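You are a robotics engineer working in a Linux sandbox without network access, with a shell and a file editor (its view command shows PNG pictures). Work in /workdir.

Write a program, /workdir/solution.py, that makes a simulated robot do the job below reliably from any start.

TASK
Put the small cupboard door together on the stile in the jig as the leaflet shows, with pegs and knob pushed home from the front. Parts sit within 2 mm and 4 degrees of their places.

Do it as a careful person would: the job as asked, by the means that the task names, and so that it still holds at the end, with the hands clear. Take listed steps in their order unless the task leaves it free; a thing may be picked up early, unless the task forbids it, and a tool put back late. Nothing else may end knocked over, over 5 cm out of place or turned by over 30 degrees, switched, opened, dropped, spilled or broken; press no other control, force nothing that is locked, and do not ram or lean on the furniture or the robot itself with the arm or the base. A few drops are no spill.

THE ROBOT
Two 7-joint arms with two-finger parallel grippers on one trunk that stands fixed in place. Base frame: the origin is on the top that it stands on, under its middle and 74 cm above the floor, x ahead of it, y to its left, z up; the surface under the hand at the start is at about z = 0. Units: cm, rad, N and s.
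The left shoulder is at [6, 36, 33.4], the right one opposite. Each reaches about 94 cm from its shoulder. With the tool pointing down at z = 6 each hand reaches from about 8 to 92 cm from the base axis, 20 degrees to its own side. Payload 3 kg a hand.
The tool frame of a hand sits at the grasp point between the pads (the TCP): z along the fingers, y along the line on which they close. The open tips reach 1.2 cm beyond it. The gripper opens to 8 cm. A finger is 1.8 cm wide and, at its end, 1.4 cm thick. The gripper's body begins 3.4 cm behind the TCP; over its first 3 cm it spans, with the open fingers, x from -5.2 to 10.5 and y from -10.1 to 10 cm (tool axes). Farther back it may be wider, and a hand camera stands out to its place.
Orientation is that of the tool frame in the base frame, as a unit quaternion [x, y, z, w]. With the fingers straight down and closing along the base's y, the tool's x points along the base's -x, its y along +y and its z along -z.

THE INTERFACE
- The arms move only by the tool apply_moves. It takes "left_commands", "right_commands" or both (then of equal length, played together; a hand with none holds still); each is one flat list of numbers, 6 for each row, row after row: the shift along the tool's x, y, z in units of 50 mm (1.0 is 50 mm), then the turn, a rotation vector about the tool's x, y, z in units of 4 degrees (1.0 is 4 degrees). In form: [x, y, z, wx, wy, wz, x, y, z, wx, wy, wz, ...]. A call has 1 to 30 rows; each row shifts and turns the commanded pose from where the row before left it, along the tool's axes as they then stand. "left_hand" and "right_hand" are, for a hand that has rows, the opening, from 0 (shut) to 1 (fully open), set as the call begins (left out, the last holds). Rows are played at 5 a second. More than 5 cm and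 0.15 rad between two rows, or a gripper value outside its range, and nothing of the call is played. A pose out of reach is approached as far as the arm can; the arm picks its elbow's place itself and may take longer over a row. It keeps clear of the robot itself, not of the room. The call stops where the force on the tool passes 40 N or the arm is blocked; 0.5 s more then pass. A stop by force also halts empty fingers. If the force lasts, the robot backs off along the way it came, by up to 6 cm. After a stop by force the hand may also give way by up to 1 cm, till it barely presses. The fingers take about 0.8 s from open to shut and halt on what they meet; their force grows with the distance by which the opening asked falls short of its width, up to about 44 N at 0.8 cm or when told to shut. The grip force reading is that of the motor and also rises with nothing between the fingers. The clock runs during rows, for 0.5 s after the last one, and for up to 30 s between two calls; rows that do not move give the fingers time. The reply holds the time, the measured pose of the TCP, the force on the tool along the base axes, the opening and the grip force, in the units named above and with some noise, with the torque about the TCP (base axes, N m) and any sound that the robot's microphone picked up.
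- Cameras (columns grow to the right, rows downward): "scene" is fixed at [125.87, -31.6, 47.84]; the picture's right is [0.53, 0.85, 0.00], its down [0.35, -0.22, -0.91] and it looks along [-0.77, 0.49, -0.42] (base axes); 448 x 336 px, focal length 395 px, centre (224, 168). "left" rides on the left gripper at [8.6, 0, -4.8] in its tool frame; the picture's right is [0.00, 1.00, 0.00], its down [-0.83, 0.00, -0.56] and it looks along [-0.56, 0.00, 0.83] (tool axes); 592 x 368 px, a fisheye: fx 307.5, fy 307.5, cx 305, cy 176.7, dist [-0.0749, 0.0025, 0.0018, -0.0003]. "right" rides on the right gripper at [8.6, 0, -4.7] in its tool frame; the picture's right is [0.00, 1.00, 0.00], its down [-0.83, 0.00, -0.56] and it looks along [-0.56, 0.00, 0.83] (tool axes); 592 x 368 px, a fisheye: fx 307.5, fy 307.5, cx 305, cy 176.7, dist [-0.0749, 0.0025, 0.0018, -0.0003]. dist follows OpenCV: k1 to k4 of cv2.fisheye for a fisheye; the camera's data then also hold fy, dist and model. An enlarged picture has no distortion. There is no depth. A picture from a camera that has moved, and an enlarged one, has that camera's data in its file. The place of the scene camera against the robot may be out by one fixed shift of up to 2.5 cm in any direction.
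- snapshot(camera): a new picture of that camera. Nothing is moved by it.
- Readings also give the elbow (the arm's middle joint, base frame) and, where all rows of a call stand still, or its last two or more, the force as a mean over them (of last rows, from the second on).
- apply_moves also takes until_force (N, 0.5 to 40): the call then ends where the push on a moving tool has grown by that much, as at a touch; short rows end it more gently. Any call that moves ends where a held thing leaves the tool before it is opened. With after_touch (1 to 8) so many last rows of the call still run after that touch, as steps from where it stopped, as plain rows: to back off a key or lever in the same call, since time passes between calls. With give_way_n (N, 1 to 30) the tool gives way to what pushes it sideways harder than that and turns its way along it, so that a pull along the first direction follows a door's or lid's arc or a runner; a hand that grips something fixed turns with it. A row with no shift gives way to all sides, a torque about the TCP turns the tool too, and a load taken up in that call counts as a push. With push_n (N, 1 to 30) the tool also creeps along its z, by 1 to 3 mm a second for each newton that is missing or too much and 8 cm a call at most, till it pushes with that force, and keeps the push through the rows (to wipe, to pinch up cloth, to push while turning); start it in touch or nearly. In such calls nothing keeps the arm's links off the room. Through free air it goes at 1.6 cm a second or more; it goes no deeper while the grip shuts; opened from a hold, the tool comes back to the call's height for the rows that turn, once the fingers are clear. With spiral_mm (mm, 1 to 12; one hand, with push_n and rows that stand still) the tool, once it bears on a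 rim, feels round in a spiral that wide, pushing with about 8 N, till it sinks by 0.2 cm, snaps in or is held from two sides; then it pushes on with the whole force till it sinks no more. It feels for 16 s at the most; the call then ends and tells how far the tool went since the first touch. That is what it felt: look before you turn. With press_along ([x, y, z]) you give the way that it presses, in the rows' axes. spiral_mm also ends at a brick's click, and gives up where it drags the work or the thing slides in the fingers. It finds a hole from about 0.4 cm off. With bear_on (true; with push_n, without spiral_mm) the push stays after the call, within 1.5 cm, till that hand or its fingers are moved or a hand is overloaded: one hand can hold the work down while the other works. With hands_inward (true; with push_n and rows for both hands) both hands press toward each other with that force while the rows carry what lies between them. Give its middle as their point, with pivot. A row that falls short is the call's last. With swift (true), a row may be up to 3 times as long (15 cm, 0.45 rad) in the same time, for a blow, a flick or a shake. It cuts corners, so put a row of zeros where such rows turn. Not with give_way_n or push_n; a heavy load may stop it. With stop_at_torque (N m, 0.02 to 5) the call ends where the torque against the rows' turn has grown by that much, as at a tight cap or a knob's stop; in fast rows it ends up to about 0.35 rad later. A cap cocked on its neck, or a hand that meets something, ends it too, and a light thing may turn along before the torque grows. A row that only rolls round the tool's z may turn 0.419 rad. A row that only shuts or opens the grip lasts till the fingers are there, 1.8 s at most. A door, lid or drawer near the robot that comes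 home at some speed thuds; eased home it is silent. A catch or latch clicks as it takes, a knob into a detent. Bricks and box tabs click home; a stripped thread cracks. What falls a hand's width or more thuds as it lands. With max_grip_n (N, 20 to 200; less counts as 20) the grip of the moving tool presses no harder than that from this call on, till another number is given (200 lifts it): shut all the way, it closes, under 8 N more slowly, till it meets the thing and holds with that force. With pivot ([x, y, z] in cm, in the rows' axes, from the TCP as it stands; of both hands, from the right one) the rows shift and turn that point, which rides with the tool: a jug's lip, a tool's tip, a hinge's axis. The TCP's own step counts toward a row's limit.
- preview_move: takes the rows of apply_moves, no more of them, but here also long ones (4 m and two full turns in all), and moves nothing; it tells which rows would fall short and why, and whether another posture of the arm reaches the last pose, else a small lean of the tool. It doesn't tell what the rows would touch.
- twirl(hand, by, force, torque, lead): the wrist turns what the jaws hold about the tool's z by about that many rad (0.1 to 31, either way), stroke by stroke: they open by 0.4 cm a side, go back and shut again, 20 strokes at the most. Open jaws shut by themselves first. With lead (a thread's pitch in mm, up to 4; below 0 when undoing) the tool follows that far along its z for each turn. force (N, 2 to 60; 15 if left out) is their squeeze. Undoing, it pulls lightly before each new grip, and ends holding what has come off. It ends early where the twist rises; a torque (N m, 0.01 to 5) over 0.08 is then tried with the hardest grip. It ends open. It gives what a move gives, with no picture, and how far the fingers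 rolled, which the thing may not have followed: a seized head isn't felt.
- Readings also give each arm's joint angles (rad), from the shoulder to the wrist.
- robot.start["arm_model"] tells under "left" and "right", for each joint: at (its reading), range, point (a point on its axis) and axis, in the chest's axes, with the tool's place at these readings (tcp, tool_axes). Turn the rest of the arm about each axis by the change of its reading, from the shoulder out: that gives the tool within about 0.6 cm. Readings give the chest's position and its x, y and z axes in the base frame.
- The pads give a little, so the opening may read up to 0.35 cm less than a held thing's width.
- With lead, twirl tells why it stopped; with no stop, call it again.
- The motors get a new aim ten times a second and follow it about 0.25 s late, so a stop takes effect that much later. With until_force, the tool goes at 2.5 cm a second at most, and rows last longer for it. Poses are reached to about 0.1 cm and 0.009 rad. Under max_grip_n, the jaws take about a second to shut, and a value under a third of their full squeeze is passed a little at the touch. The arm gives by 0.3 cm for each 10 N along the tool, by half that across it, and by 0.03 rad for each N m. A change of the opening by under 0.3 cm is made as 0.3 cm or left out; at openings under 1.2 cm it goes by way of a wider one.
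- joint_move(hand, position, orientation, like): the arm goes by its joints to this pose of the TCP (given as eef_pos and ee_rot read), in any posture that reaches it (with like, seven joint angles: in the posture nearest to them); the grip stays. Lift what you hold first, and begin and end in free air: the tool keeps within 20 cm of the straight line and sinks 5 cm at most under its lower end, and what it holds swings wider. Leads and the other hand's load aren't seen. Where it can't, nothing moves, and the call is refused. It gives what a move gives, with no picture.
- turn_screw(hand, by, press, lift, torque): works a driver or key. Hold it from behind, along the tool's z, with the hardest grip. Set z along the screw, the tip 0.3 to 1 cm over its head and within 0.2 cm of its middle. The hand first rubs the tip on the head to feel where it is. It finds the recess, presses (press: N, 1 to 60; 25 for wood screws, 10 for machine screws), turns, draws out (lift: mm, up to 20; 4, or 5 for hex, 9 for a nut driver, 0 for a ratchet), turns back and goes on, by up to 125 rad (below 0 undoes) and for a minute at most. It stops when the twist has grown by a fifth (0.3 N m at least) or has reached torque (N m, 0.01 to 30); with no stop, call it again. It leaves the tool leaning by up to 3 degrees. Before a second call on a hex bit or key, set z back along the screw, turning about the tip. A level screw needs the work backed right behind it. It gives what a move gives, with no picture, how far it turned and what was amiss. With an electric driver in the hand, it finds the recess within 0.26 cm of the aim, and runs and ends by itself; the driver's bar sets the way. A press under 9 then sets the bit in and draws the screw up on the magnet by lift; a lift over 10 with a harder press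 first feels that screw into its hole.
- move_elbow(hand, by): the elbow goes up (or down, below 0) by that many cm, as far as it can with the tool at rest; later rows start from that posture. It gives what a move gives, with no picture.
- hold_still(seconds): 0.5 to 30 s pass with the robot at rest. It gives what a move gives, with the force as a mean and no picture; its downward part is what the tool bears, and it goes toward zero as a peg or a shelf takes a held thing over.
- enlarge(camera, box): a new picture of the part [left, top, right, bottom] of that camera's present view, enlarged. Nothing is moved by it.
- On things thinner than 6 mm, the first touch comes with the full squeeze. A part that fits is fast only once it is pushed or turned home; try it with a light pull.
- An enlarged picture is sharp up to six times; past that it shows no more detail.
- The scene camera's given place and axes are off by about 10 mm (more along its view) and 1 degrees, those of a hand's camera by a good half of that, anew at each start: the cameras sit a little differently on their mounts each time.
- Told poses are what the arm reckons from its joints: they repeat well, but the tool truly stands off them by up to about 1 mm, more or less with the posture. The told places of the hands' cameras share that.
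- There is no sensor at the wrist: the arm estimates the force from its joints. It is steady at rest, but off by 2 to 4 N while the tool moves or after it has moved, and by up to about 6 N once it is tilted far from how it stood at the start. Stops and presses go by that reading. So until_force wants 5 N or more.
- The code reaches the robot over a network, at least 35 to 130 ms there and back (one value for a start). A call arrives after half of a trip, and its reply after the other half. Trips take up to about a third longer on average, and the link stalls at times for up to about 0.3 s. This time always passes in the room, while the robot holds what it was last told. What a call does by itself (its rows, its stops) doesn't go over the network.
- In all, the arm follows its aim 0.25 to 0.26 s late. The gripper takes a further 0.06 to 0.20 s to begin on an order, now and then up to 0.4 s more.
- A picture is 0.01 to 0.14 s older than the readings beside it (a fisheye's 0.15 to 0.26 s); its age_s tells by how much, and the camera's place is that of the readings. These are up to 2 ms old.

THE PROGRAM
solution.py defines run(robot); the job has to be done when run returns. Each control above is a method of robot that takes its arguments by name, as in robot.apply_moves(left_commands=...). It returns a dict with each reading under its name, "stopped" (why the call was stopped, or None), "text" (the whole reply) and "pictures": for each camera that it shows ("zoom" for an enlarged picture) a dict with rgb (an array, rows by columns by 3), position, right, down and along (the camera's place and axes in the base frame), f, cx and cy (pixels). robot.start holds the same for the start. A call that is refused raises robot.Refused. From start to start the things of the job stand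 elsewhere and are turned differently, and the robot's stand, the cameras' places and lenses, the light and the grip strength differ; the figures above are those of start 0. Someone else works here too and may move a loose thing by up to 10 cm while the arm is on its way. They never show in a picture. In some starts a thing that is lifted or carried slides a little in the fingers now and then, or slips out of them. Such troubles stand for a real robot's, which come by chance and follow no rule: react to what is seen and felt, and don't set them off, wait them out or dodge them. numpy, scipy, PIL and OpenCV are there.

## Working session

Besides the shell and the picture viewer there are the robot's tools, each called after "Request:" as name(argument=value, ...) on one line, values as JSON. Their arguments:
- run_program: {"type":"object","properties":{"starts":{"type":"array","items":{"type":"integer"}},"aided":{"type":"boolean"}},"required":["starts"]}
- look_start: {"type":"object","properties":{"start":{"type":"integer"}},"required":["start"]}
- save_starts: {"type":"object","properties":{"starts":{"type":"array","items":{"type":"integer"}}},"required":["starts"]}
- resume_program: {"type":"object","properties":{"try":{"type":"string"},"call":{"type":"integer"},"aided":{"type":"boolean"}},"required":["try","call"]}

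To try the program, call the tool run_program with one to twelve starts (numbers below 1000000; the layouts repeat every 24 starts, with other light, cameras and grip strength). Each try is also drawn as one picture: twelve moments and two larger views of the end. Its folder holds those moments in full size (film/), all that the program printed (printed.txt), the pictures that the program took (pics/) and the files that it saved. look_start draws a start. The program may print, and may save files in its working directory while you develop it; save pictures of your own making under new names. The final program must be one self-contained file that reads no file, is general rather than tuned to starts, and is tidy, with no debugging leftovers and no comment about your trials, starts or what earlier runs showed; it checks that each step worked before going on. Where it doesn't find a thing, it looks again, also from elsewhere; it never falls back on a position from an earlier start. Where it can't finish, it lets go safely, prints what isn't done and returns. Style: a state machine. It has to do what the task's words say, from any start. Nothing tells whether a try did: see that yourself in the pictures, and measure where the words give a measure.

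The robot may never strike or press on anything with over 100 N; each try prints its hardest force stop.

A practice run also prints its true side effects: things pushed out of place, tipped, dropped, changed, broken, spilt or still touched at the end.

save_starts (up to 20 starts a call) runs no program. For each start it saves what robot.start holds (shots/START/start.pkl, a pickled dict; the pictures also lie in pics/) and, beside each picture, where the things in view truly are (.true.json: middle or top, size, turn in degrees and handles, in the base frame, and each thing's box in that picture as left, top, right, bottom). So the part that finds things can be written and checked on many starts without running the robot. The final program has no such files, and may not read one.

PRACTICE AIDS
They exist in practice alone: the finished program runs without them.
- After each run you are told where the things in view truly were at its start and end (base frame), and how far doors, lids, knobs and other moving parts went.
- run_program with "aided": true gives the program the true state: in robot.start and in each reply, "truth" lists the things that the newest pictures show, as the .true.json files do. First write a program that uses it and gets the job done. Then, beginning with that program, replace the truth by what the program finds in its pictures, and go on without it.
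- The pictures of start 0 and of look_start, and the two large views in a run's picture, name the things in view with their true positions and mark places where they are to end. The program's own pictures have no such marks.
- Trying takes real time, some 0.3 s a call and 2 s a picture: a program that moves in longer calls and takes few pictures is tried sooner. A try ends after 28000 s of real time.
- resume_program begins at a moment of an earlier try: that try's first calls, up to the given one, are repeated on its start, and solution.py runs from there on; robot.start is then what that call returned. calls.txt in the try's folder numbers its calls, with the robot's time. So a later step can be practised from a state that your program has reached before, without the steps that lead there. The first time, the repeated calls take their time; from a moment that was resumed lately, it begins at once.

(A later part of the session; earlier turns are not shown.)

```bash
cd /workdir; cat src/j_job.py
```

```text
# ----------------------------------------------------------------------------
# The job
# ----------------------------------------------------------------------------
State = enum.Enum("State", "SURVEY SEARCH SORT CHOOSE SLIDE TAKE LAY_DOWN INSERT VERIFY PRESS CHECK "
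                           "RECOVER GIVE_UP FINISH END")
HOME = 0.12          # a part that stands out by less than this is home
TOLERANCE = 0.19     # and by less than this, once more pushing brings nothing
SETBACKS = 10        # so many may come between one part going home and the next


class Job:
    """The state machine. Each state is the method of its name, which returns the next state."""

    def __init__(self, robot):
        self.rig = Rig(robot)
        self.bench = Bench(self.rig)
        self.slot = self.part = self.plan = self.trouble = None
        self.state, self.setbacks, self.tries, self.checks = State.SURVEY, 0, 0, 0

    def run(self):
        while self.state is not State.END:
            log("---", self.state.name) if self.state.name not in "CHOOSE TAKE INSERT VERIFY" else None  # DBG
            checkpoint(self) if self.state.name in "CHOOSE CHECK" else None  # DBG
            try:
                self.state = getattr(self, self.state.name.lower())()
            except (Trouble, self.rig.robot.Refused) as trouble:
                log("!!! trouble in", self.state.name, trouble)  # DBG
                self.trouble, self.setbacks = trouble, self.setbacks + 1
                self.state = (State.FINISH if self.state is State.GIVE_UP
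                              else State.RECOVER if self.setbacks <= SETBACKS else State.GIVE_UP)

    # -- finding -------------------------------------------------------------
    def survey(self):
        if not self.bench.survey():
            raise Trouble("the board does not show clearly")
        return State.CHOOSE

    def search(self):
        bench = self.bench
        near = bench.lost[0].near
        bench.reset()
        bench.search(carry(bench.home, self.rig.rng.uniform((-35, -15, 0), (25, 20, 0))) if near is None else near)
        if bench.lost:
            bench.lost[0].near = None
            bench.survey()
        if bench.lost:
            raise Trouble(f"a {bench.lost[0].kind} is not to be found")
        return State.CHOOSE

    def sort(self):
        """Tell the middle rail from the end rails, and their grooved sides, by looking at the sides."""
        bench = self.bench
        rails = [b for b in bench.bodies if b.kind == "rail"]
        for rail, side in itertools.product(bench.loose("rail"), (-1, 1)):
            if sort_rails(rails)[2] < 1.9 and abs(rail.grooves[int(side > 0)]) < 0.7 and not bench.read_side(rail, side):
                bench.lose(rail, rail.middle)
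                bench.views = []
                return State.SEARCH
        if bench.views:
            bench.calibrate()
        middle, ends, lead = sort_rails(rails)
        log("lead", lead)  # DBG
        if lead < 0.7:
            return self.make_room(sorted(bench.loose("rail"), key=lambda rail: np.abs(rail.grooves).sum()))
        middle.shape = MIDDLE_RAIL
        for rail, side in ends.items():
            rail.shape = END_RAIL
            if side == 0:
                rail.place, rail.grooves = rail.place @ turn(Z, math.pi), rail.grooves[::-1]
        return State.CHOOSE

    # -- planning ------------------------------------------------------------
    def plan_for(self, part, slot):
        def liking(tools, targets):
            """A hand is better whose camera looks down, at the leading end, and into the place."""
            tips = np.einsum("nba,nb->na", tools[:, :3, :3], targets[:, :3, 3] + slot.lead * slot.way - tools[:, :3, 3])
            sight = unit(carry(inv(CAMERA_MOUNT), tips))
            into = np.einsum("nab,nb->na", (tools @ CAMERA_MOUNT)[:, :3, :3], sight) @ slot.way
            return (3 * np.maximum(np.arccos(sight[:, 2]) - 0.4, 0) + 5 * np.maximum(0.5 - into, 0)
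                    + 2 * (tools[:, 2, 0] > 0.5))

        place = moved(slot.pose, -(0.3 if slot.is_pin else 0) * slot.way)
        return choose(self.rig, part, [place @ t for t in slot.turns], (slot.depth + 3.5) * slot.way, liking)

    def errands(self):
        """The best order for what comes next, as slot, part and plan; all rails are thought through together."""
        bench = self.bench
        step = next(step for step in bench.steps if not all(slot.part for slot in step))
        slots = [slot for slot in step if not slot.part]
        parts = [p for p in bench.loose(step[0].kind) if (p.shape is MIDDLE_RAIL) == (step[0].name == "middle rail")]
        orders = []
        for slot, part in itertools.product(slots if step[0].kind == "rail" else slots[:1], parts):
            orders.append([(slot, part, self.plan_for(part, slot))])
            if part.kind == "rail" and len(bench.loose("rail")) > 1:
                before = part.place
                slot.part, part.base, part.place = part, bench.hinge, slot.place
                orders[-1] += self.errands()
                slot.part, part.base, part.place = None, bench.board, before
        return min(orders, key=lambda order: sum(plan.cost if plan else 100 - k for k, (_, _, plan) in enumerate(order)))

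    def choose(self):
        bench = self.bench
        if not bench.found:
            return State.SURVEY
        bench.reset()
        if any(arm.load for arm in self.rig.arms):
            return self.carry_on()
        self.tries = 0
        if bench.lost:
            return State.SEARCH
        if any(rail.shape is RAIL for rail in bench.loose("rail")):
            return State.SORT
        self.slot = next((slot for slot in bench.slots if slot.part and not slot.done), None)
        if self.slot:
            return State.VERIFY
        if all(slot.done for slot in bench.slots):
            return State.CHECK
        errands = self.errands()
        awkward = [part for _, part, plan in errands if plan is None]
        if awkward:
            try:
                return self.make_room(awkward)
            except Trouble:
                if errands[0][2] is None:
                    raise
        self.slot, self.part, self.plan = errands[0]
        return State.TAKE

    def carry_on(self):
        """With a part in the hand: try its place again, or lay it down to take it afresh."""
        self.plan = self.plan_for(self.part, self.slot) if self.slot and self.tries < 4 else None
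        if self.plan:
            return State.INSERT
        self.slot, self.plan = None, choose(self.rig, self.part, self.resting_places(self.part), -LIFT * Z)
        if not self.plan:
            raise Trouble(f"no place to lay the {self.part.kind} down")
        return State.LAY_DOWN

    def resting_places(self, part):
        bench = self.bench
        if part.kind == "rail":
            return [spot @ t for spot in free_spots(self.rig, bench.board, part) for t in HALF_TURNS]
        taken = [b.middle for b in bench.loose() if b is not part or part.kind != "stile"]
        racks = [bench.board.pose @ place for place in RACKS[part.kind]]
        turns = next(slot.turns for slot in bench.slots if slot.kind == part.kind)
        return [rack @ t for rack in racks if all(norm(rack[:3, 3] - m) > 2.5 for m in taken) for t in turns]

    def make_room(self, parts):
        """Plan to lay or slide one of the parts, or else a rail next to one, to where it is easy to take."""
        bench = self.bench
        neighbours = [rail for rail in bench.loose("rail") if rail not in parts
                      and any(rail.boxes.gaps(np.eye(4)[None], part.boxes)[0] < 3 for part in parts)]
        self.slot = None
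        for self.part in sorted(parts + neighbours, key=lambda part: part.moves // 3):
            if self.part.moves >= 6:
                continue
            lay = choose(self.rig, self.part, self.resting_places(self.part), -LIFT * Z, sure=False)
            slide = None
            if self.part.kind == "rail" and not (lay and lay.hold.sure):
                slide = choose_slide(self.rig, bench.board, self.part)
            if lay or slide:
                self.plan = slide or lay
                self.part.moves += 1
                return State.SLIDE if slide else State.TAKE
        raise Trouble(f"no hand can get at the {parts[0].kind}")

    # -- handling ------------------------------------------------------------
    def approach(self, arm, part, q, gap):
        """Bring the hand before the part and look at it once more. Tells whether it is there."""
        rig = self.rig
        rig.park(rig.other(arm))
        rig.jaws(arm, gap)
        rig.travel(arm, q)
        before = part.pose
        if not self.bench.refit(part, arm):
            self.bench.lose(part, part.middle)
            return False
        far, angle = apart(before, part.pose)
        return far < 0.8 and (angle < 0.12 or part.kind in ("peg", "knob"))

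    def slide(self):
        """Press on a lying rail with both fingertips and draw it along."""
        rig, rail, plan, arm = self.rig, self.part, self.plan, self.plan.arm
        log("=====", "slide", arm.name, untwist(rail.place), untwist(inv(self.bench.board.pose) @ plan.target))  # DBG
        if not self.approach(arm, rail, plan.q, PRESS_GAP):
            return State.CHOOSE
        touch = rail.pose @ plan.tool
        rig.settle(arm, moved(touch, 0.8 * Z), within=0.1)
        if rig.glide(arm, moved(touch, -0.7 * Z), 0.2, until_force=5) or abs(arm.middle[2] - touch[2, 3]) > 0.5:
            raise Trouble("the fingertips did not meet the rail's top")
        grip = inv(rail.pose) @ arm.pose
        rig.play(arm, [np.zeros(6)] * 5 + rig.rows(arm.pose, plan.target @ grip, 0.6), push_n=7,
                 press_along=(-arm.pose[2, :3]).tolist())
        reached = arm.pose @ inv(grip)
        rail.pose = moved(reached, (rail.middle[2] - reached[2, 3]) * Z)
        rig.glide(arm, moved(arm.pose, 1.5 * Z))
        rig.glide(arm, arm.pose @ shift(z=-BACK))
        if not self.bench.refit(rail, arm, 3.0, 0.5):
            self.bench.lose(rail, rail.middle)
        return State.CHOOSE

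    def grasp(self, arm, part, hold, before):
        """Go from so far before the grip to it, and shut the fingers on the part."""
        rig, grip = self.rig, part.pose @ hold.tool
        rig.settle(arm, moved(grip, before), within=0.08)
        if not rig.glide(arm, grip, 0.5, until_force=9):
            raise Trouble(f"the hand met something on its way to the {part.kind}")
        rig.settle(arm, grip, 0.5, within=0.06)
        rig.jaws(arm, 0)
        log("shut", arm.gap, hold.width, arm.force)  # DBG
        if abs(arm.gap + 0.08 - hold.width) > (0.25 if hold.sure else 0.45):
            raise Trouble(f"the fingers missed the {part.kind}")
        part.base, part.place = arm, inv(hold.tool)
        arm.load, arm.hold = part, hold

    def take(self):
        rig, part, arm, hold = self.rig, self.part, self.plan.arm, self.plan.hold
        F = inv(self.bench.board.pose) @ self.plan.target @ hold.tool  # DBG
        log("=====", self.slot.name if self.slot else "lay " + part.kind, arm.name, round(self.plan.cost, 1), hold.sure, "x", F[:3, 0], "z", F[:3, 2], "at", F[:3, 3])  # DBG
        if not self.approach(arm, part, self.plan.q_pick, hold.gap):
            return State.CHOOSE
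        part.rest = part.place
        self.grasp(arm, part, hold, -3.5 * (part.pose @ hold.tool)[:3, 2])
        if not rig.glide(arm, moved(arm.pose, LIFT * Z), 1.0):
            raise Trouble(f"the {part.kind} did not come up")
        return State.INSERT if self.slot else State.LAY_DOWN

    def let_go(self, arm, base):
        self.rig.jaws(arm, arm.gap + 0.9)
        arm.load.ride(base)
        arm.load = None
        self.rig.glide(arm, arm.pose @ shift(z=-BACK))

    def lay_down(self):
        rig, bench, part, arm, target = self.rig, self.bench, self.part, self.plan.arm, self.plan.target
        rig.travel(arm, self.plan.q_place)
        target = inv(bench.board.pose) @ target
        bench.measure(arm, around(part), bench.board.pose @ target)
        goal = bench.board.pose @ target @ inv(part.place)
        rig.settle(arm, moved(goal, (3.2 if part.kind == "panel" else 1.2) * Z), within=0.05)
        rig.glide(arm, moved(goal, -0.4 * Z), 0.3, until_force=6)
        if abs(arm.middle[2] - goal[2, 3]) > 0.6:
            raise Trouble(f"the {part.kind} did not come to rest")
        self.let_go(arm, bench.board)
        part.place = target
        if not bench.refit(part, arm, 1.5, 0.3):
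            bench.lose(part, part.middle)
        return State.CHOOSE

    def tool_for(self, ahead):
        """The tool's pose with the held part so far before its place."""
        slot, part = self.slot, self.part
        return moved(slot.nearest(part.pose, slot.pose), -ahead * slot.way) @ inv(part.place)

    def line_up(self, arm, ahead, afresh):
        """Hold the part so far before the mouth of its place, and measure the two against each other."""
        slot, part, axes = self.slot, self.part, self.bench.hinge.pose[:3, :3]
        self.rig.settle(arm, moved(self.tool_for(slot.depth + ahead), afresh * axes @ slot.aside), within=0.06)
        mouth = moved(slot.pose, (slot.lead - slot.depth) * slot.way)
        points = np.vstack([end + CORNERS * slot.window @ axes.T
                            for end in (part.middle + slot.lead * slot.way, mouth[:3, 3])])
        held, door = self.bench.measure(arm, points, mouth, afresh)
        if door < 0.5:
            self.bench.found = self.tries < 2
            raise Trouble("the door is not where it was")
        if held < 0.4:
            raise Trouble(f"the {part.kind} does not show in the hand")

    def left_to_go(self, arm):
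        return (self.tool_for(0)[:3, 3] - arm.middle) @ self.slot.way

    def push(self, arm, aim, force, step=0.3):
        """Push the held part on till so much is left or the force is reached. Gives what is left."""
        self.rig.glide(arm, self.tool_for(aim), step, until_force=force)
        if arm.gap < arm.hold.width - 0.4:
            raise Trouble(f"the {self.part.kind} left the fingers")
        left = self.left_to_go(arm)
        log("pushed", force, "left", round(left, 3), arm.force @ self.bench.hinge.pose[:3, :3], untwist(inv(self.tool_for(left)) @ arm.pose))  # DBG
        return left

    def feel_in(self, arm):
        """Let the held part, which bears on a rim, feel round for its way in."""
        reply = self.rig.play(arm, np.zeros((3, 6)), push_n=10, spiral_mm=3.5,
                              press_along=(self.slot.way @ arm.pose[:3, :3]).tolist())
        log("spiral", reply["text"].split("\n")[-1][:200])  # DBG
        off = arm.middle - self.tool_for(0)[:3, 3]
        self.bench.board.pose = moved(self.bench.board.pose, off - (off @ self.slot.way) * self.slot.way)

    def drive_home(self, arm):
        """Push the held part in, harder only once it has entered, and let go of it."""
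        slot, part = self.slot, self.part
        if slot.pinched:
            left = self.push(arm, 0.1, 7)
        else:
            left = self.push(arm, -0.4, 10)
            if left > 0.3 and self.tries:
                self.feel_in(arm)
                left = self.push(arm, -0.4, 10)
            for force in (20, 30):
                entered = left < (slot.depth - 0.45 if part.kind != "panel" else 0.3)
                if entered and (left > 0.08 or slot.is_pin and force == 20):
                    left = self.push(arm, -0.1 - 0.03 * force, force, 0.15)
        if left > (1.0 if slot.is_pin else 0.3):
            raise Trouble(f"the {part.kind} does not go in")
        slot.part, slot.plan, part.slot = part, self.plan, slot
        self.let_go(arm, self.bench.hinge)
        return State.PRESS if slot.pinched else State.VERIFY

    def insert(self):
        rig, slot, part, arm = self.rig, self.slot, self.part, self.plan.arm
        if apart(arm.pose, self.tool_for(slot.depth + 2))[0] > 3:
            rig.travel(arm, self.plan.q_place)
        self.bench.reset()
        self.line_up(arm, 2.0, True)
        self.line_up(arm, 0.6, False)
        rig.settle(arm, self.tool_for(slot.depth + 0.4))
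        if part.kind == "panel":
            if self.push(arm, slot.depth - 2.0, 10) > slot.depth - 1.7:
                raise Trouble("the panel does not pass between the tenons")
            rig.settle(arm, self.tool_for(slot.depth - 2.0))
        return self.drive_home(arm)

    def verify(self):
        slot, bench = self.slot, self.bench
        out = bench.inspect(slot)
        if out is None:
            bench.lose(slot.part, slot.part.middle)
            raise Trouble(f"the {slot.name} is not in its place")
        if out > (HOME if slot.presses < 2 else TOLERANCE):
            return State.PRESS
        slot.done, self.setbacks = True, 0
        return State.CHOOSE

    def press(self):
        """Bring home a part that stands out: pinch it against its stile, or take hold and push again."""
        rig, slot, part = self.rig, self.slot, self.slot.part
        slot.presses += 1
        if slot.presses > 5:
            self.trouble = Trouble(f"the {slot.name} does not go home")
            return State.GIVE_UP
        if slot.pinched:
            return self.pinch_home()
        self.part, self.plan = part, slot.plan
        arm, hold = self.plan.arm, self.plan.hold
        rig.park(rig.other(arm))
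        rig.jaws(arm, hold.width + 0.9)
        rig.travel(arm, self.plan.q_place)
        if self.bench.standing_out(slot, self.bench.look(arm, around(part, 2.0))) is None:
            return State.VERIFY
        target = inv(self.bench.home) @ self.plan.target
        part.pose = moved(self.bench.board.pose @ target, part.middle - (self.bench.board.pose @ target)[:3, 3])
        self.grasp(arm, part, hold, -3 * slot.way)
        slot.part = part.slot = None
        return self.drive_home(arm)

    def pinch_home(self):
        rig, slot, part = self.rig, self.slot, self.slot.part
        head = -part.shape.edges[:, 0, 1].min()
        width = head + 2.0

        def tool(lean, side):
            return slot.pose @ shift(0, 2 - width / 2, 0) @ turn(X, math.pi * (slot.place[2, 2] < 0)) @ pinch(side * Y, lean, (0, 0, 0))

        self.bench.reset()
        ways = list(itertools.product((0, -0.3, 0.3), (-1, 1)))
        tools, plans = np.array([tool(*way) for way in ways]), []
        for arm in rig.arms:
            q, costs = postures_along(rig, arm, tools, [-BACK * tools[:, :3, 2]], rig.obstacles(arm, alone=True))
            plans += [(cost + abs(way[0]), arm, posture, way) for cost, posture, way in zip(costs, q, ways)]
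        cost, arm, q, way = min(plans, key=lambda plan: plan[0])
        if not np.isfinite(cost):
            raise Trouble(f"no hand reaches over the {slot.name}")
        rig.park(rig.other(arm))
        rig.jaws(arm, width + 3.4)
        rig.travel(arm, q)
        if self.bench.standing_out(slot, self.bench.look(arm, around(part, 2.5))) is not None:
            rig.settle(arm, tool(*way) @ shift(z=-4), within=0.08)
            if not rig.glide(arm, tool(*way), 0.5, until_force=9):
                raise Trouble(f"the hand met something over the {slot.name}")
            rig.settle(arm, tool(*way), 0.5, within=0.06)
            rig.jaws(arm, 0)
            rig.read(rig.robot.hold_still(seconds=0.7))
            log("pinched", arm.name, arm.gap, width, arm.force @ self.bench.hinge.pose[:3, :3])  # DBG
            rig.jaws(arm, width + 2.0)
            rig.glide(arm, arm.pose @ shift(z=-BACK))
        return State.VERIFY

    def check(self):
        """Look over the whole door once more; a part that does not show in its place is looked at closely."""
        self.checks += 1
        doubtful = self.bench.review() if self.checks < 3 else []
        for slot in doubtful:
            slot.done = False
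        return State.CHOOSE if doubtful else State.FINISH

    # -- when something went wrong ---------------------------------------------
    def recover(self):
        """Find out what the hands hold, and draw them back."""
        rig, bench, slot = self.rig, self.bench, self.slot
        rig.unseen = Boxes()
        rig.read(rig.robot.hold_still(seconds=1.0))
        for arm in rig.arms:
            part = arm.load
            if part and arm.gap < 0.3:
                near, arm.load = part.middle, None
                part.base, part.place = bench.board, part.rest
                if norm((near - part.middle)[:2]) > 3:
                    bench.lose(part, near)
            if arm.load:
                self.tries += 1
                if slot and apart(arm.pose, self.tool_for(slot.depth / 2))[0] < slot.depth / 2 + 1.5:
                    rig.glide(arm, moved(arm.pose, (self.left_to_go(arm) - slot.depth - 2) * slot.way), 0.6)
                elif rig.clearance(arm, arm.q, rig.shell(arm), rig.obstacles(arm))[0] < 1.5:
                    rig.glide(arm, moved(arm.pose, LIFT * Z), until_force=15)
            elif rig.clearance(arm, arm.q, rig.shell(arm), rig.obstacles(arm))[0] < 1.5:
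                rig.jaws(arm, max(arm.gap + 0.9, arm.hold.width + 0.9 if part else 0))
                rig.glide(arm, arm.pose @ shift(z=-BACK), until_force=15)
        return State.CHOOSE

    def give_up(self):
        """Put down what a hand still holds."""
        rig, part, self.slot = self.rig, self.part, None
        for arm in rig.arms:
            if arm.load:
                with contextlib.suppress(Trouble, rig.robot.Refused):
                    self.plan = choose(rig, part, self.resting_places(part), -LIFT * Z)
                    if self.plan:
                        self.lay_down()
            if arm.load:
                rig.glide(arm, moved(arm.pose, -arm.middle[2] * Z), 0.5, until_force=6)
                self.let_go(arm, self.bench.board)
        return State.FINISH

    def finish(self):
        for arm in self.rig.arms:
            with contextlib.suppress(Trouble, self.rig.robot.Refused):
                self.rig.park(arm)
        undone = [slot.name for slot in self.bench.slots if not slot.done]
        print(f"Not done: {', '.join(undone)} ({self.trouble})" if undone else "The door is together.")
        return State.END


def run(robot):
    (restored(robot) if robot.start["time"] > 1 else Job(robot)).run()  # DBG
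    return  # DBG
    Job(robot).run()
```

```bash
cd /workdir; ls runs/018* | head -40; ls runs | tail -12; cat dev/rec.py; cat dev/lib.py; cat dev/pfit.py
```

```text
runs/018_start12:
calls.txt
ck
film
film.png
k
log.txt
pics
printed.txt
rec.pkl
solution.py

runs/018_start19:
calls.txt
ck
film
film.png
k
log.txt
pics
printed.txt
rec.pkl
solution.py

runs/018_start23:
calls.txt
ck
film
film.png
k
log.txt
pics
printed.txt
rec.pkl
solution.py

runs/018_start3:
calls.txt
ck
film
015_start19
015_start23
016_start19
016_start23
017_start19
017_start23
018_start12
018_start19
018_start23
018_start3
018_start5
018_start7


import pickle, time as _time, os
np.set_printoptions(precision=3, suppress=True, linewidth=200)
_R=[None]; _LOG=open('log.txt','w'); _K=[0]
def log(*a):
    a=[' '.join(f'{getattr(k,"kind",k)[:5]}:{v[0]:.2f}/{v[1]}' for k,v in x.items()) if isinstance(x,dict) else ' '.join(map(str,x)) if isinstance(x,list) else x for x in a]
    print(f'[{_R[0].n} t{_R[0].time:.0f}]' if _R[0] else '',*a,file=_LOG,flush=True)
def _draw(v,bodies):
    im=v.rgb[...,::-1].copy(); scr=boxes_of(bodies)
    for k,b in enumerate(bodies):
        pts,n=v.outline(b,scr,500)
        if len(pts):
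            for p in v.project(carry(b.pose,pts))[0]: im[int(p[1]+.5),int(p[0]+.5)]=[(0,255,0),(0,0,255),(255,0,255),(0,255,255)][k%4]
    return im
def keep(views,bodies,tag):
    os.makedirs('k',exist_ok=True); _K[0]+=1; n=_R[0].n if _R[0] else _K[0]
    ims=[_draw(v,bodies) for v in views]; h=max(i.shape[0] for i in ims)
    cv2.imwrite(f'k/{n:04d}_{tag}.jpg',np.hstack([np.pad(i,((0,h-i.shape[0]),(0,0),(0,0))) for i in ims]),[1,92])
    pickle.dump(([(v.rgb,v.pose,v.f,v.centre) for v in views],[(b.kind,b.pose) for b in bodies]),open(f'k/{n:04d}_{tag}.pkl','wb'))
def _pack(r):
    r=dict(r); r['pictures']={c:{**p,'rgb':cv2.imencode('.png',p['rgb'])[1].tobytes()} for c,p in r.get('pictures',{}).items()}
    return r
class Rec:
    def __init__(s,robot):
        s.r=robot; s.start=robot.start; s.Refused=robot.Refused; s.f=open('rec.pkl','wb'); pickle.dump(('start',{},_pack(robot.start)),s.f); s.n=0; s.truth=robot.start.get('truth'); s.time=0; _R[0]=s
    def __getattr__(s,name):
        def call(**kw):
            s.n+=1
            try: r=getattr(s.r,name)(**kw)
            except s.Refused as e:
                log('   [refused]',name,e); pickle.dump((name,kw,str(e)),s.f); s.f.flush(); raise
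            pickle.dump((name,kw,_pack(r)),s.f); s.f.flush()
            s.time=r.get('time',s.time)
            if r.get('truth'): s.truth=r['truth']
            if r['stopped'] and 'as was asked' not in r['stopped']: log(f'   [{name} stopped]',r['stopped'][:85])
            for k in r:
                if 'sound' in k or 'hear' in k or 'microphone' in k: log('   [sound]',k,r[k])
            return r
        return call
def _named():
    G=globals(); N={k:v for k,v in G.items() if not k.startswith('_') and isinstance(v,(type,list,Shape))}
    for k,(sh,g) in Part.KINDS.items(): N['grips '+k]=g
    return N
def checkpoint(job):
    ids={id(v):k for k,v in _named().items()}; ids[id(job.rig.robot)]='robot'; ids[id(job.bench.views)]='views'
    class P(pickle.Pickler):
        def persistent_id(s,o): return ids.get(id(o))
    os.makedirs('ck',exist_ok=True); P(open(f'ck/{_R[0].n:04d}.pkl','wb')).dump((_R[0].n,job))
def restored(robot,path='/workdir/dev/resume.pkl'):
    N={**_named(),'robot':robot,'views':[]}
    class U(pickle.Unpickler):
        def persistent_load(s,k): return N[k]
    n,job=U(open(path,'rb')).load()
    if _R[0]: _R[0].n=n
    job.rig.read(robot.start); return job
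_run=run
def run(robot):
    t=_time.time()
    try: _run(Rec(robot))
    except Trouble as e: log('TROUBLE',e); print('TROUBLE',e)
    finally: print('real',round(_time.time()-t),'cpu',round(_time.process_time()))
import pickle,glob,time,sys
exec(''.join(open(f).read() for f in sorted(glob.glob('/workdir/src/*.py'))))
def log(*a): print(*a)
def keep(*a): pass
np.set_printoptions(precision=3,suppress=True,linewidth=150)
def draw(v,bodies,sc=1,extra=()):
    im=cv2.resize(v.rgb[...,::-1].copy(),None,fx=sc,fy=sc,interpolation=cv2.INTER_CUBIC if sc>=1 else cv2.INTER_AREA)
    scr=boxes_of(list(bodies)+list(extra))
    for k,b in enumerate(bodies):
        pts,n=v.outline(b,scr,900)
        if len(pts):
            px,_=v.project(carry(b.pose,pts))
            for p in (px+0.5)*sc: cv2.circle(im,(int(p[0]),int(p[1])),0,[(0,255,0),(0,0,255),(255,0,255),(0,255,255)][k%4],-1)
    return im
def sheet(ims,nc,out='/workdir/dev/m.png'):
    h=max(i.shape[0] for i in ims); w=max(i.shape[1] for i in ims); nr=(len(ims)+nc-1)//nc
    M=np.zeros((nr*h,nc*w,3),np.uint8)
    for k,i in enumerate(ims):
        r,c=divmod(k,nc); M[r*h:r*h+i.shape[0],c*w:c*w+i.shape[1]]=i
    cv2.imwrite(out,M)
def ortho(v,F,xr,yr,s,grid=1):
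    A,Bq=np.meshgrid(np.arange(xr[0],xr[1],1/s)+.5/s,np.arange(yr[0],yr[1],1/s)+.5/s)
    px,ok=v.project(carry(F,np.dstack([A,Bq,0*A])))
    im=cv2.remap(v.rgb[...,::-1].copy(),px.astype('f4'),None,cv2.INTER_CUBIC)
    for g in np.arange(math.ceil(xr[0]/grid)*grid,xr[1],grid):
        x=int((g-xr[0])*s); im[::4,x]=(0,255,0); cv2.putText(im,f'{g:g}',(x,12),0,.4,(0,0,255),1)
    for g in np.arange(math.ceil(yr[0]/grid)*grid,yr[1],grid):
        y=int((g-yr[0])*s); im[y,::4]=(0,255,0); cv2.putText(im,f'{g:g}',(0,y),0,.4,(0,0,255),1)
    return im
def unpack(r):
    if isinstance(r,str): return r
    r['pictures']={c:{**p,'rgb':cv2.imdecode(np.frombuffer(p['rgb'],np.uint8),1)} for c,p in r['pictures'].items()}; return r
def records(d):
    f=open(d+'/rec.pkl','rb')
    while True:
        try: n,kw,r=pickle.load(f)
        except EOFError: return
        yield n,kw,unpack(r)
class End(BaseException): pass
class Replay:
    class Refused(Exception): pass
    def __init__(s,d,upto=10**9):
        s.it=records(d); s.start=next(s.it)[2]; s.n=0; s.upto=upto; s.truth=s.start.get('truth'); s.time=0
    def __getattr__(s,name):
        def call(**kw):
            s.n+=1
            try: n,k,r=next(s.it)
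            except StopIteration: raise End('end')
            if n!=name or s.n>s.upto: raise End(f'call {s.n}: recorded {n}, asked {name}')
            if isinstance(r,str): raise s.Refused(r)
            s.time=r.get('time',s.time)
            if r.get('truth'): s.truth=r['truth']
            return r
        return call
def true_things(start):
    import json
    T={}
    for c in ['scene','right','left']:
        for t in json.load(open(f'/workdir/shots/{start%24}/pics/000_{c}.true.json'))['things']: T[t['name'],tuple(t['centre'])]=t
    return list(T.values())
def true_board(start):
    b=[t for t in true_things(start) if t['name']=='door board'][0]; return shift(*b['centre'][:2],0)@turn(Z,135*DEG)
def load_views(d):
    it=records(d); st=next(it)[2]
    class R: start=st
    rig=Rig(R); arms={"left": rig.left, "right": rig.right, "scene": None}
    v0=[rig.view_of(p, arms[n]) for n,p in st['pictures'].items()]; vs=[]; truth={}
    for n,kw,r in it:
        if isinstance(r,str): continue
        rig.read(r)
        for t in r.get('truth') or []: truth[t['name'],tuple(t['centre'])]=t
        if n=='enlarge': vs.append(rig.view_of(r['pictures']['zoom'],arms[kw['camera']])); vs[-1].cam=kw['camera']
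    return rig,v0,vs,list(truth.values())
def calibrated(d):
    s=int(d.split('start')[1]); rig,v0,vs,truth=load_views(d)
    B,sc=find_board(v0,rig.rng); B,sc=find_board(vs,rig.rng,B)
    board=Body('board',BOARD,B); hinge=Body('hinge',HINGE_STILE,HINGE_AT,board)
    stile=Body('stile',KNOB_STILE,shift(0,-11,3)@turn(X,math.pi),board)
    panels=[Body('panel',PANEL,shift(x,y,6.45),board) for x,y in PANEL_RACKS]
    L=[rig.left.lens,rig.right.lens,rig.scene_lens]
    sl={board:[3,3,.05,.001,.001,.1],hinge:None,stile:None,panels[0]:None,panels[1]:None}
    fit(vs,sl,rough=(3,2,1.2,.7),reach=(.5,.3,.2,.1),lenses=L,count=200)
    return rig,vs,list(sl),true_things(s)
def cached(d):
    s=int(d.split('start')[1]); rig,v0,vs,truth=load_views(d); B,L=pickle.load(open('/workdir/dev/cache.pkl','rb'))[d]
    rig.left.lens.fix,rig.right.lens.fix,rig.scene_lens.fix=L
    board=Body('board',BOARD,B); hinge=Body('hinge',HINGE_STILE,HINGE_AT,board)
    stile=Body('stile',KNOB_STILE,shift(0,-11,3)@turn(X,math.pi),board)
    panels=[Body('panel',PANEL,shift(x,y,6.45),board) for x,y in PANEL_RACKS]
    pins=[Body('peg',PEG,shift(x,y,CRADLE_TOP),board) for x,y in PEG_CRADLES]+[Body('knob',KNOB,shift(*KNOB_CRADLE,CRADLE_TOP),board)]
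    return rig,vs,[board,hinge,stile]+panels+pins,true_things(s)
SURVEYS=sorted(glob.glob('/workdir/runs/009*')+glob.glob('/workdir/runs/010*'))
def load_ck(path):
    G=globals(); N={k:v for k,v in G.items() if not k.startswith('_') and isinstance(v,(type,list,Shape))}
    for k,(sh,g) in Part.KINDS.items(): N['grips '+k]=g
    N.update(robot=None,views=[])
    class U(pickle.Unpickler):
        def persistent_load(s,k): return N[k]
    return U(open(path,'rb')).load()[1]
def kviews(files,kind,near=None):
    """(view, pose of the body of that kind nearest the view's axis, other bodies' boxes)"""
    SH={'board':BOARD,'hinge stile':HINGE_STILE,'stile':KNOB_STILE,'rail':RAIL,'panel':PANEL,'peg':PEG,'knob':KNOB,'leaflet':LEAFLET}; out=[]
    for f in files:
        V,B=pickle.load(open(f,'rb'))
        for rgb,m,fo,c in V:
            v=View(dict(rgb=rgb,f=fo,cx=c[0]+.5,cy=c[1]+.5,position=m[:3,3],right=m[:3,0],down=m[:3,1],along=m[:3,2]),Lens())
            bodies=[Body(k,SH[k],p) for k,p in B]; C=[b for b in bodies if b.kind in kind]
            mid=np.array(rgb.shape[1::-1])/2
            b=min(C,key=lambda b:norm(v.project(b.middle)[0]-mid)+1e3*(carry(inv(v.pose),b.middle)[2]<1))
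            v.file=f; out.append((v,b.pose,boxes_of([o for o in bodies if o is not b])))
    return out
def pfit(data,make,P,reach=(.25,.15,.08,.05,.04),fixed=(),prior=0.3,posesd=(.2,.02),show=None):
    keys=[k for k in P if k not in fixed]; P0=dict(P); poses=[d[1].copy() for d in data]; nk=len(keys)
    for span in reach:
        shape=make(P); alts=[make({**P,k:P[k]+1e-3}) for k in keys]; J=[];A=[];St=[];W=[];Vi=[]
        for i,(v,_,scr) in enumerate(data):
            b=Body('x',shape,poses[i]); pts,n=v.outline(b,scr+b.boxes,700)
            if len(pts)<4: continue
            E=shape.edges; d=E[:,1]-E[:,0]; s=np.clip(((pts[:,None]-E[None,:,0])*d).sum(2)/(d*d).sum(1),0,1)
            w=norm(pts[:,None]-E[None,:,0]-s[...,None]*d,axis=2).argmin(1); s=s[np.arange(len(w)),w][:,None]
            px,_=v.project(carry(b.pose,pts)); width=max(3,span*v.f/np.median(norm(carry(b.pose,pts)-v.eye,axis=1))); off,st=v.edges_near(px,n,width)
            Jk=np.zeros((len(pts),nk+6*len(data)))
            for j,a in enumerate(alts): Jk[:,j]=((v.project(carry(b.pose,a.edges[w,0]*(1-s)+a.edges[w,1]*s))[0]-px)*n).sum(1)/1e-3
            for j in range(6): Jk[:,nk+6*i+j]=((v.project(carry(b.pose@twist(np.eye(6)[j]*1e-4),pts))[0]-px)*n).sum(1)/1e-4
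            J.append(Jk);A.append(off);St.append(st);W.append(np.full(len(pts),width));Vi.append(np.full(len(pts),i))
        J,A,St,W,Vi=map(np.concatenate,(J,A,St,W,Vi)); x=np.zeros(J.shape[1]); pr=1/np.r_[[prior]*nk,np.tile(np.repeat(posesd,3),len(data))]**2
        for share in(.6,.4,.3,.2,.2):
            m=A-(J@x)[:,None]; sc=np.maximum(.9,share*W)[:,None]
            bel=np.clip(St/.12,0,1)*(St>FAINT)/(1+(m/sc)**2)**2; k=bel.argmax(1); mm=m[np.arange(len(k)),k]; w=bel.max(1)/np.maximum(1,.5*sc[:,0])**2
            H=J.T@(w[:,None]*J)+np.diag(pr); x+=np.linalg.solve(H,J.T@(w*mm)-pr*(x+np.r_[[P[k]-P0[k] for k in keys],np.zeros(6*len(data))]))
        P={**P,**{k:P[k]+d for k,d in zip(keys,x)}}; poses=[m@twist(x[nk+6*i:nk+6*i+6]) for i,m in enumerate(poses)]
    sd=np.sqrt(np.diag(inv(H)))
    print(' '.join(f'{k}={P[k]:.3f}({s:.3f})' for k,s in zip(keys,sd))); print('inl',[round(float(np.mean(np.abs(mm[Vi==i])<1.3)),2) for i in set(Vi)])
    if show: sheet([draw(data[i][0],[Body('x',make(P),poses[i])]) for i in show],2)
    return P
```

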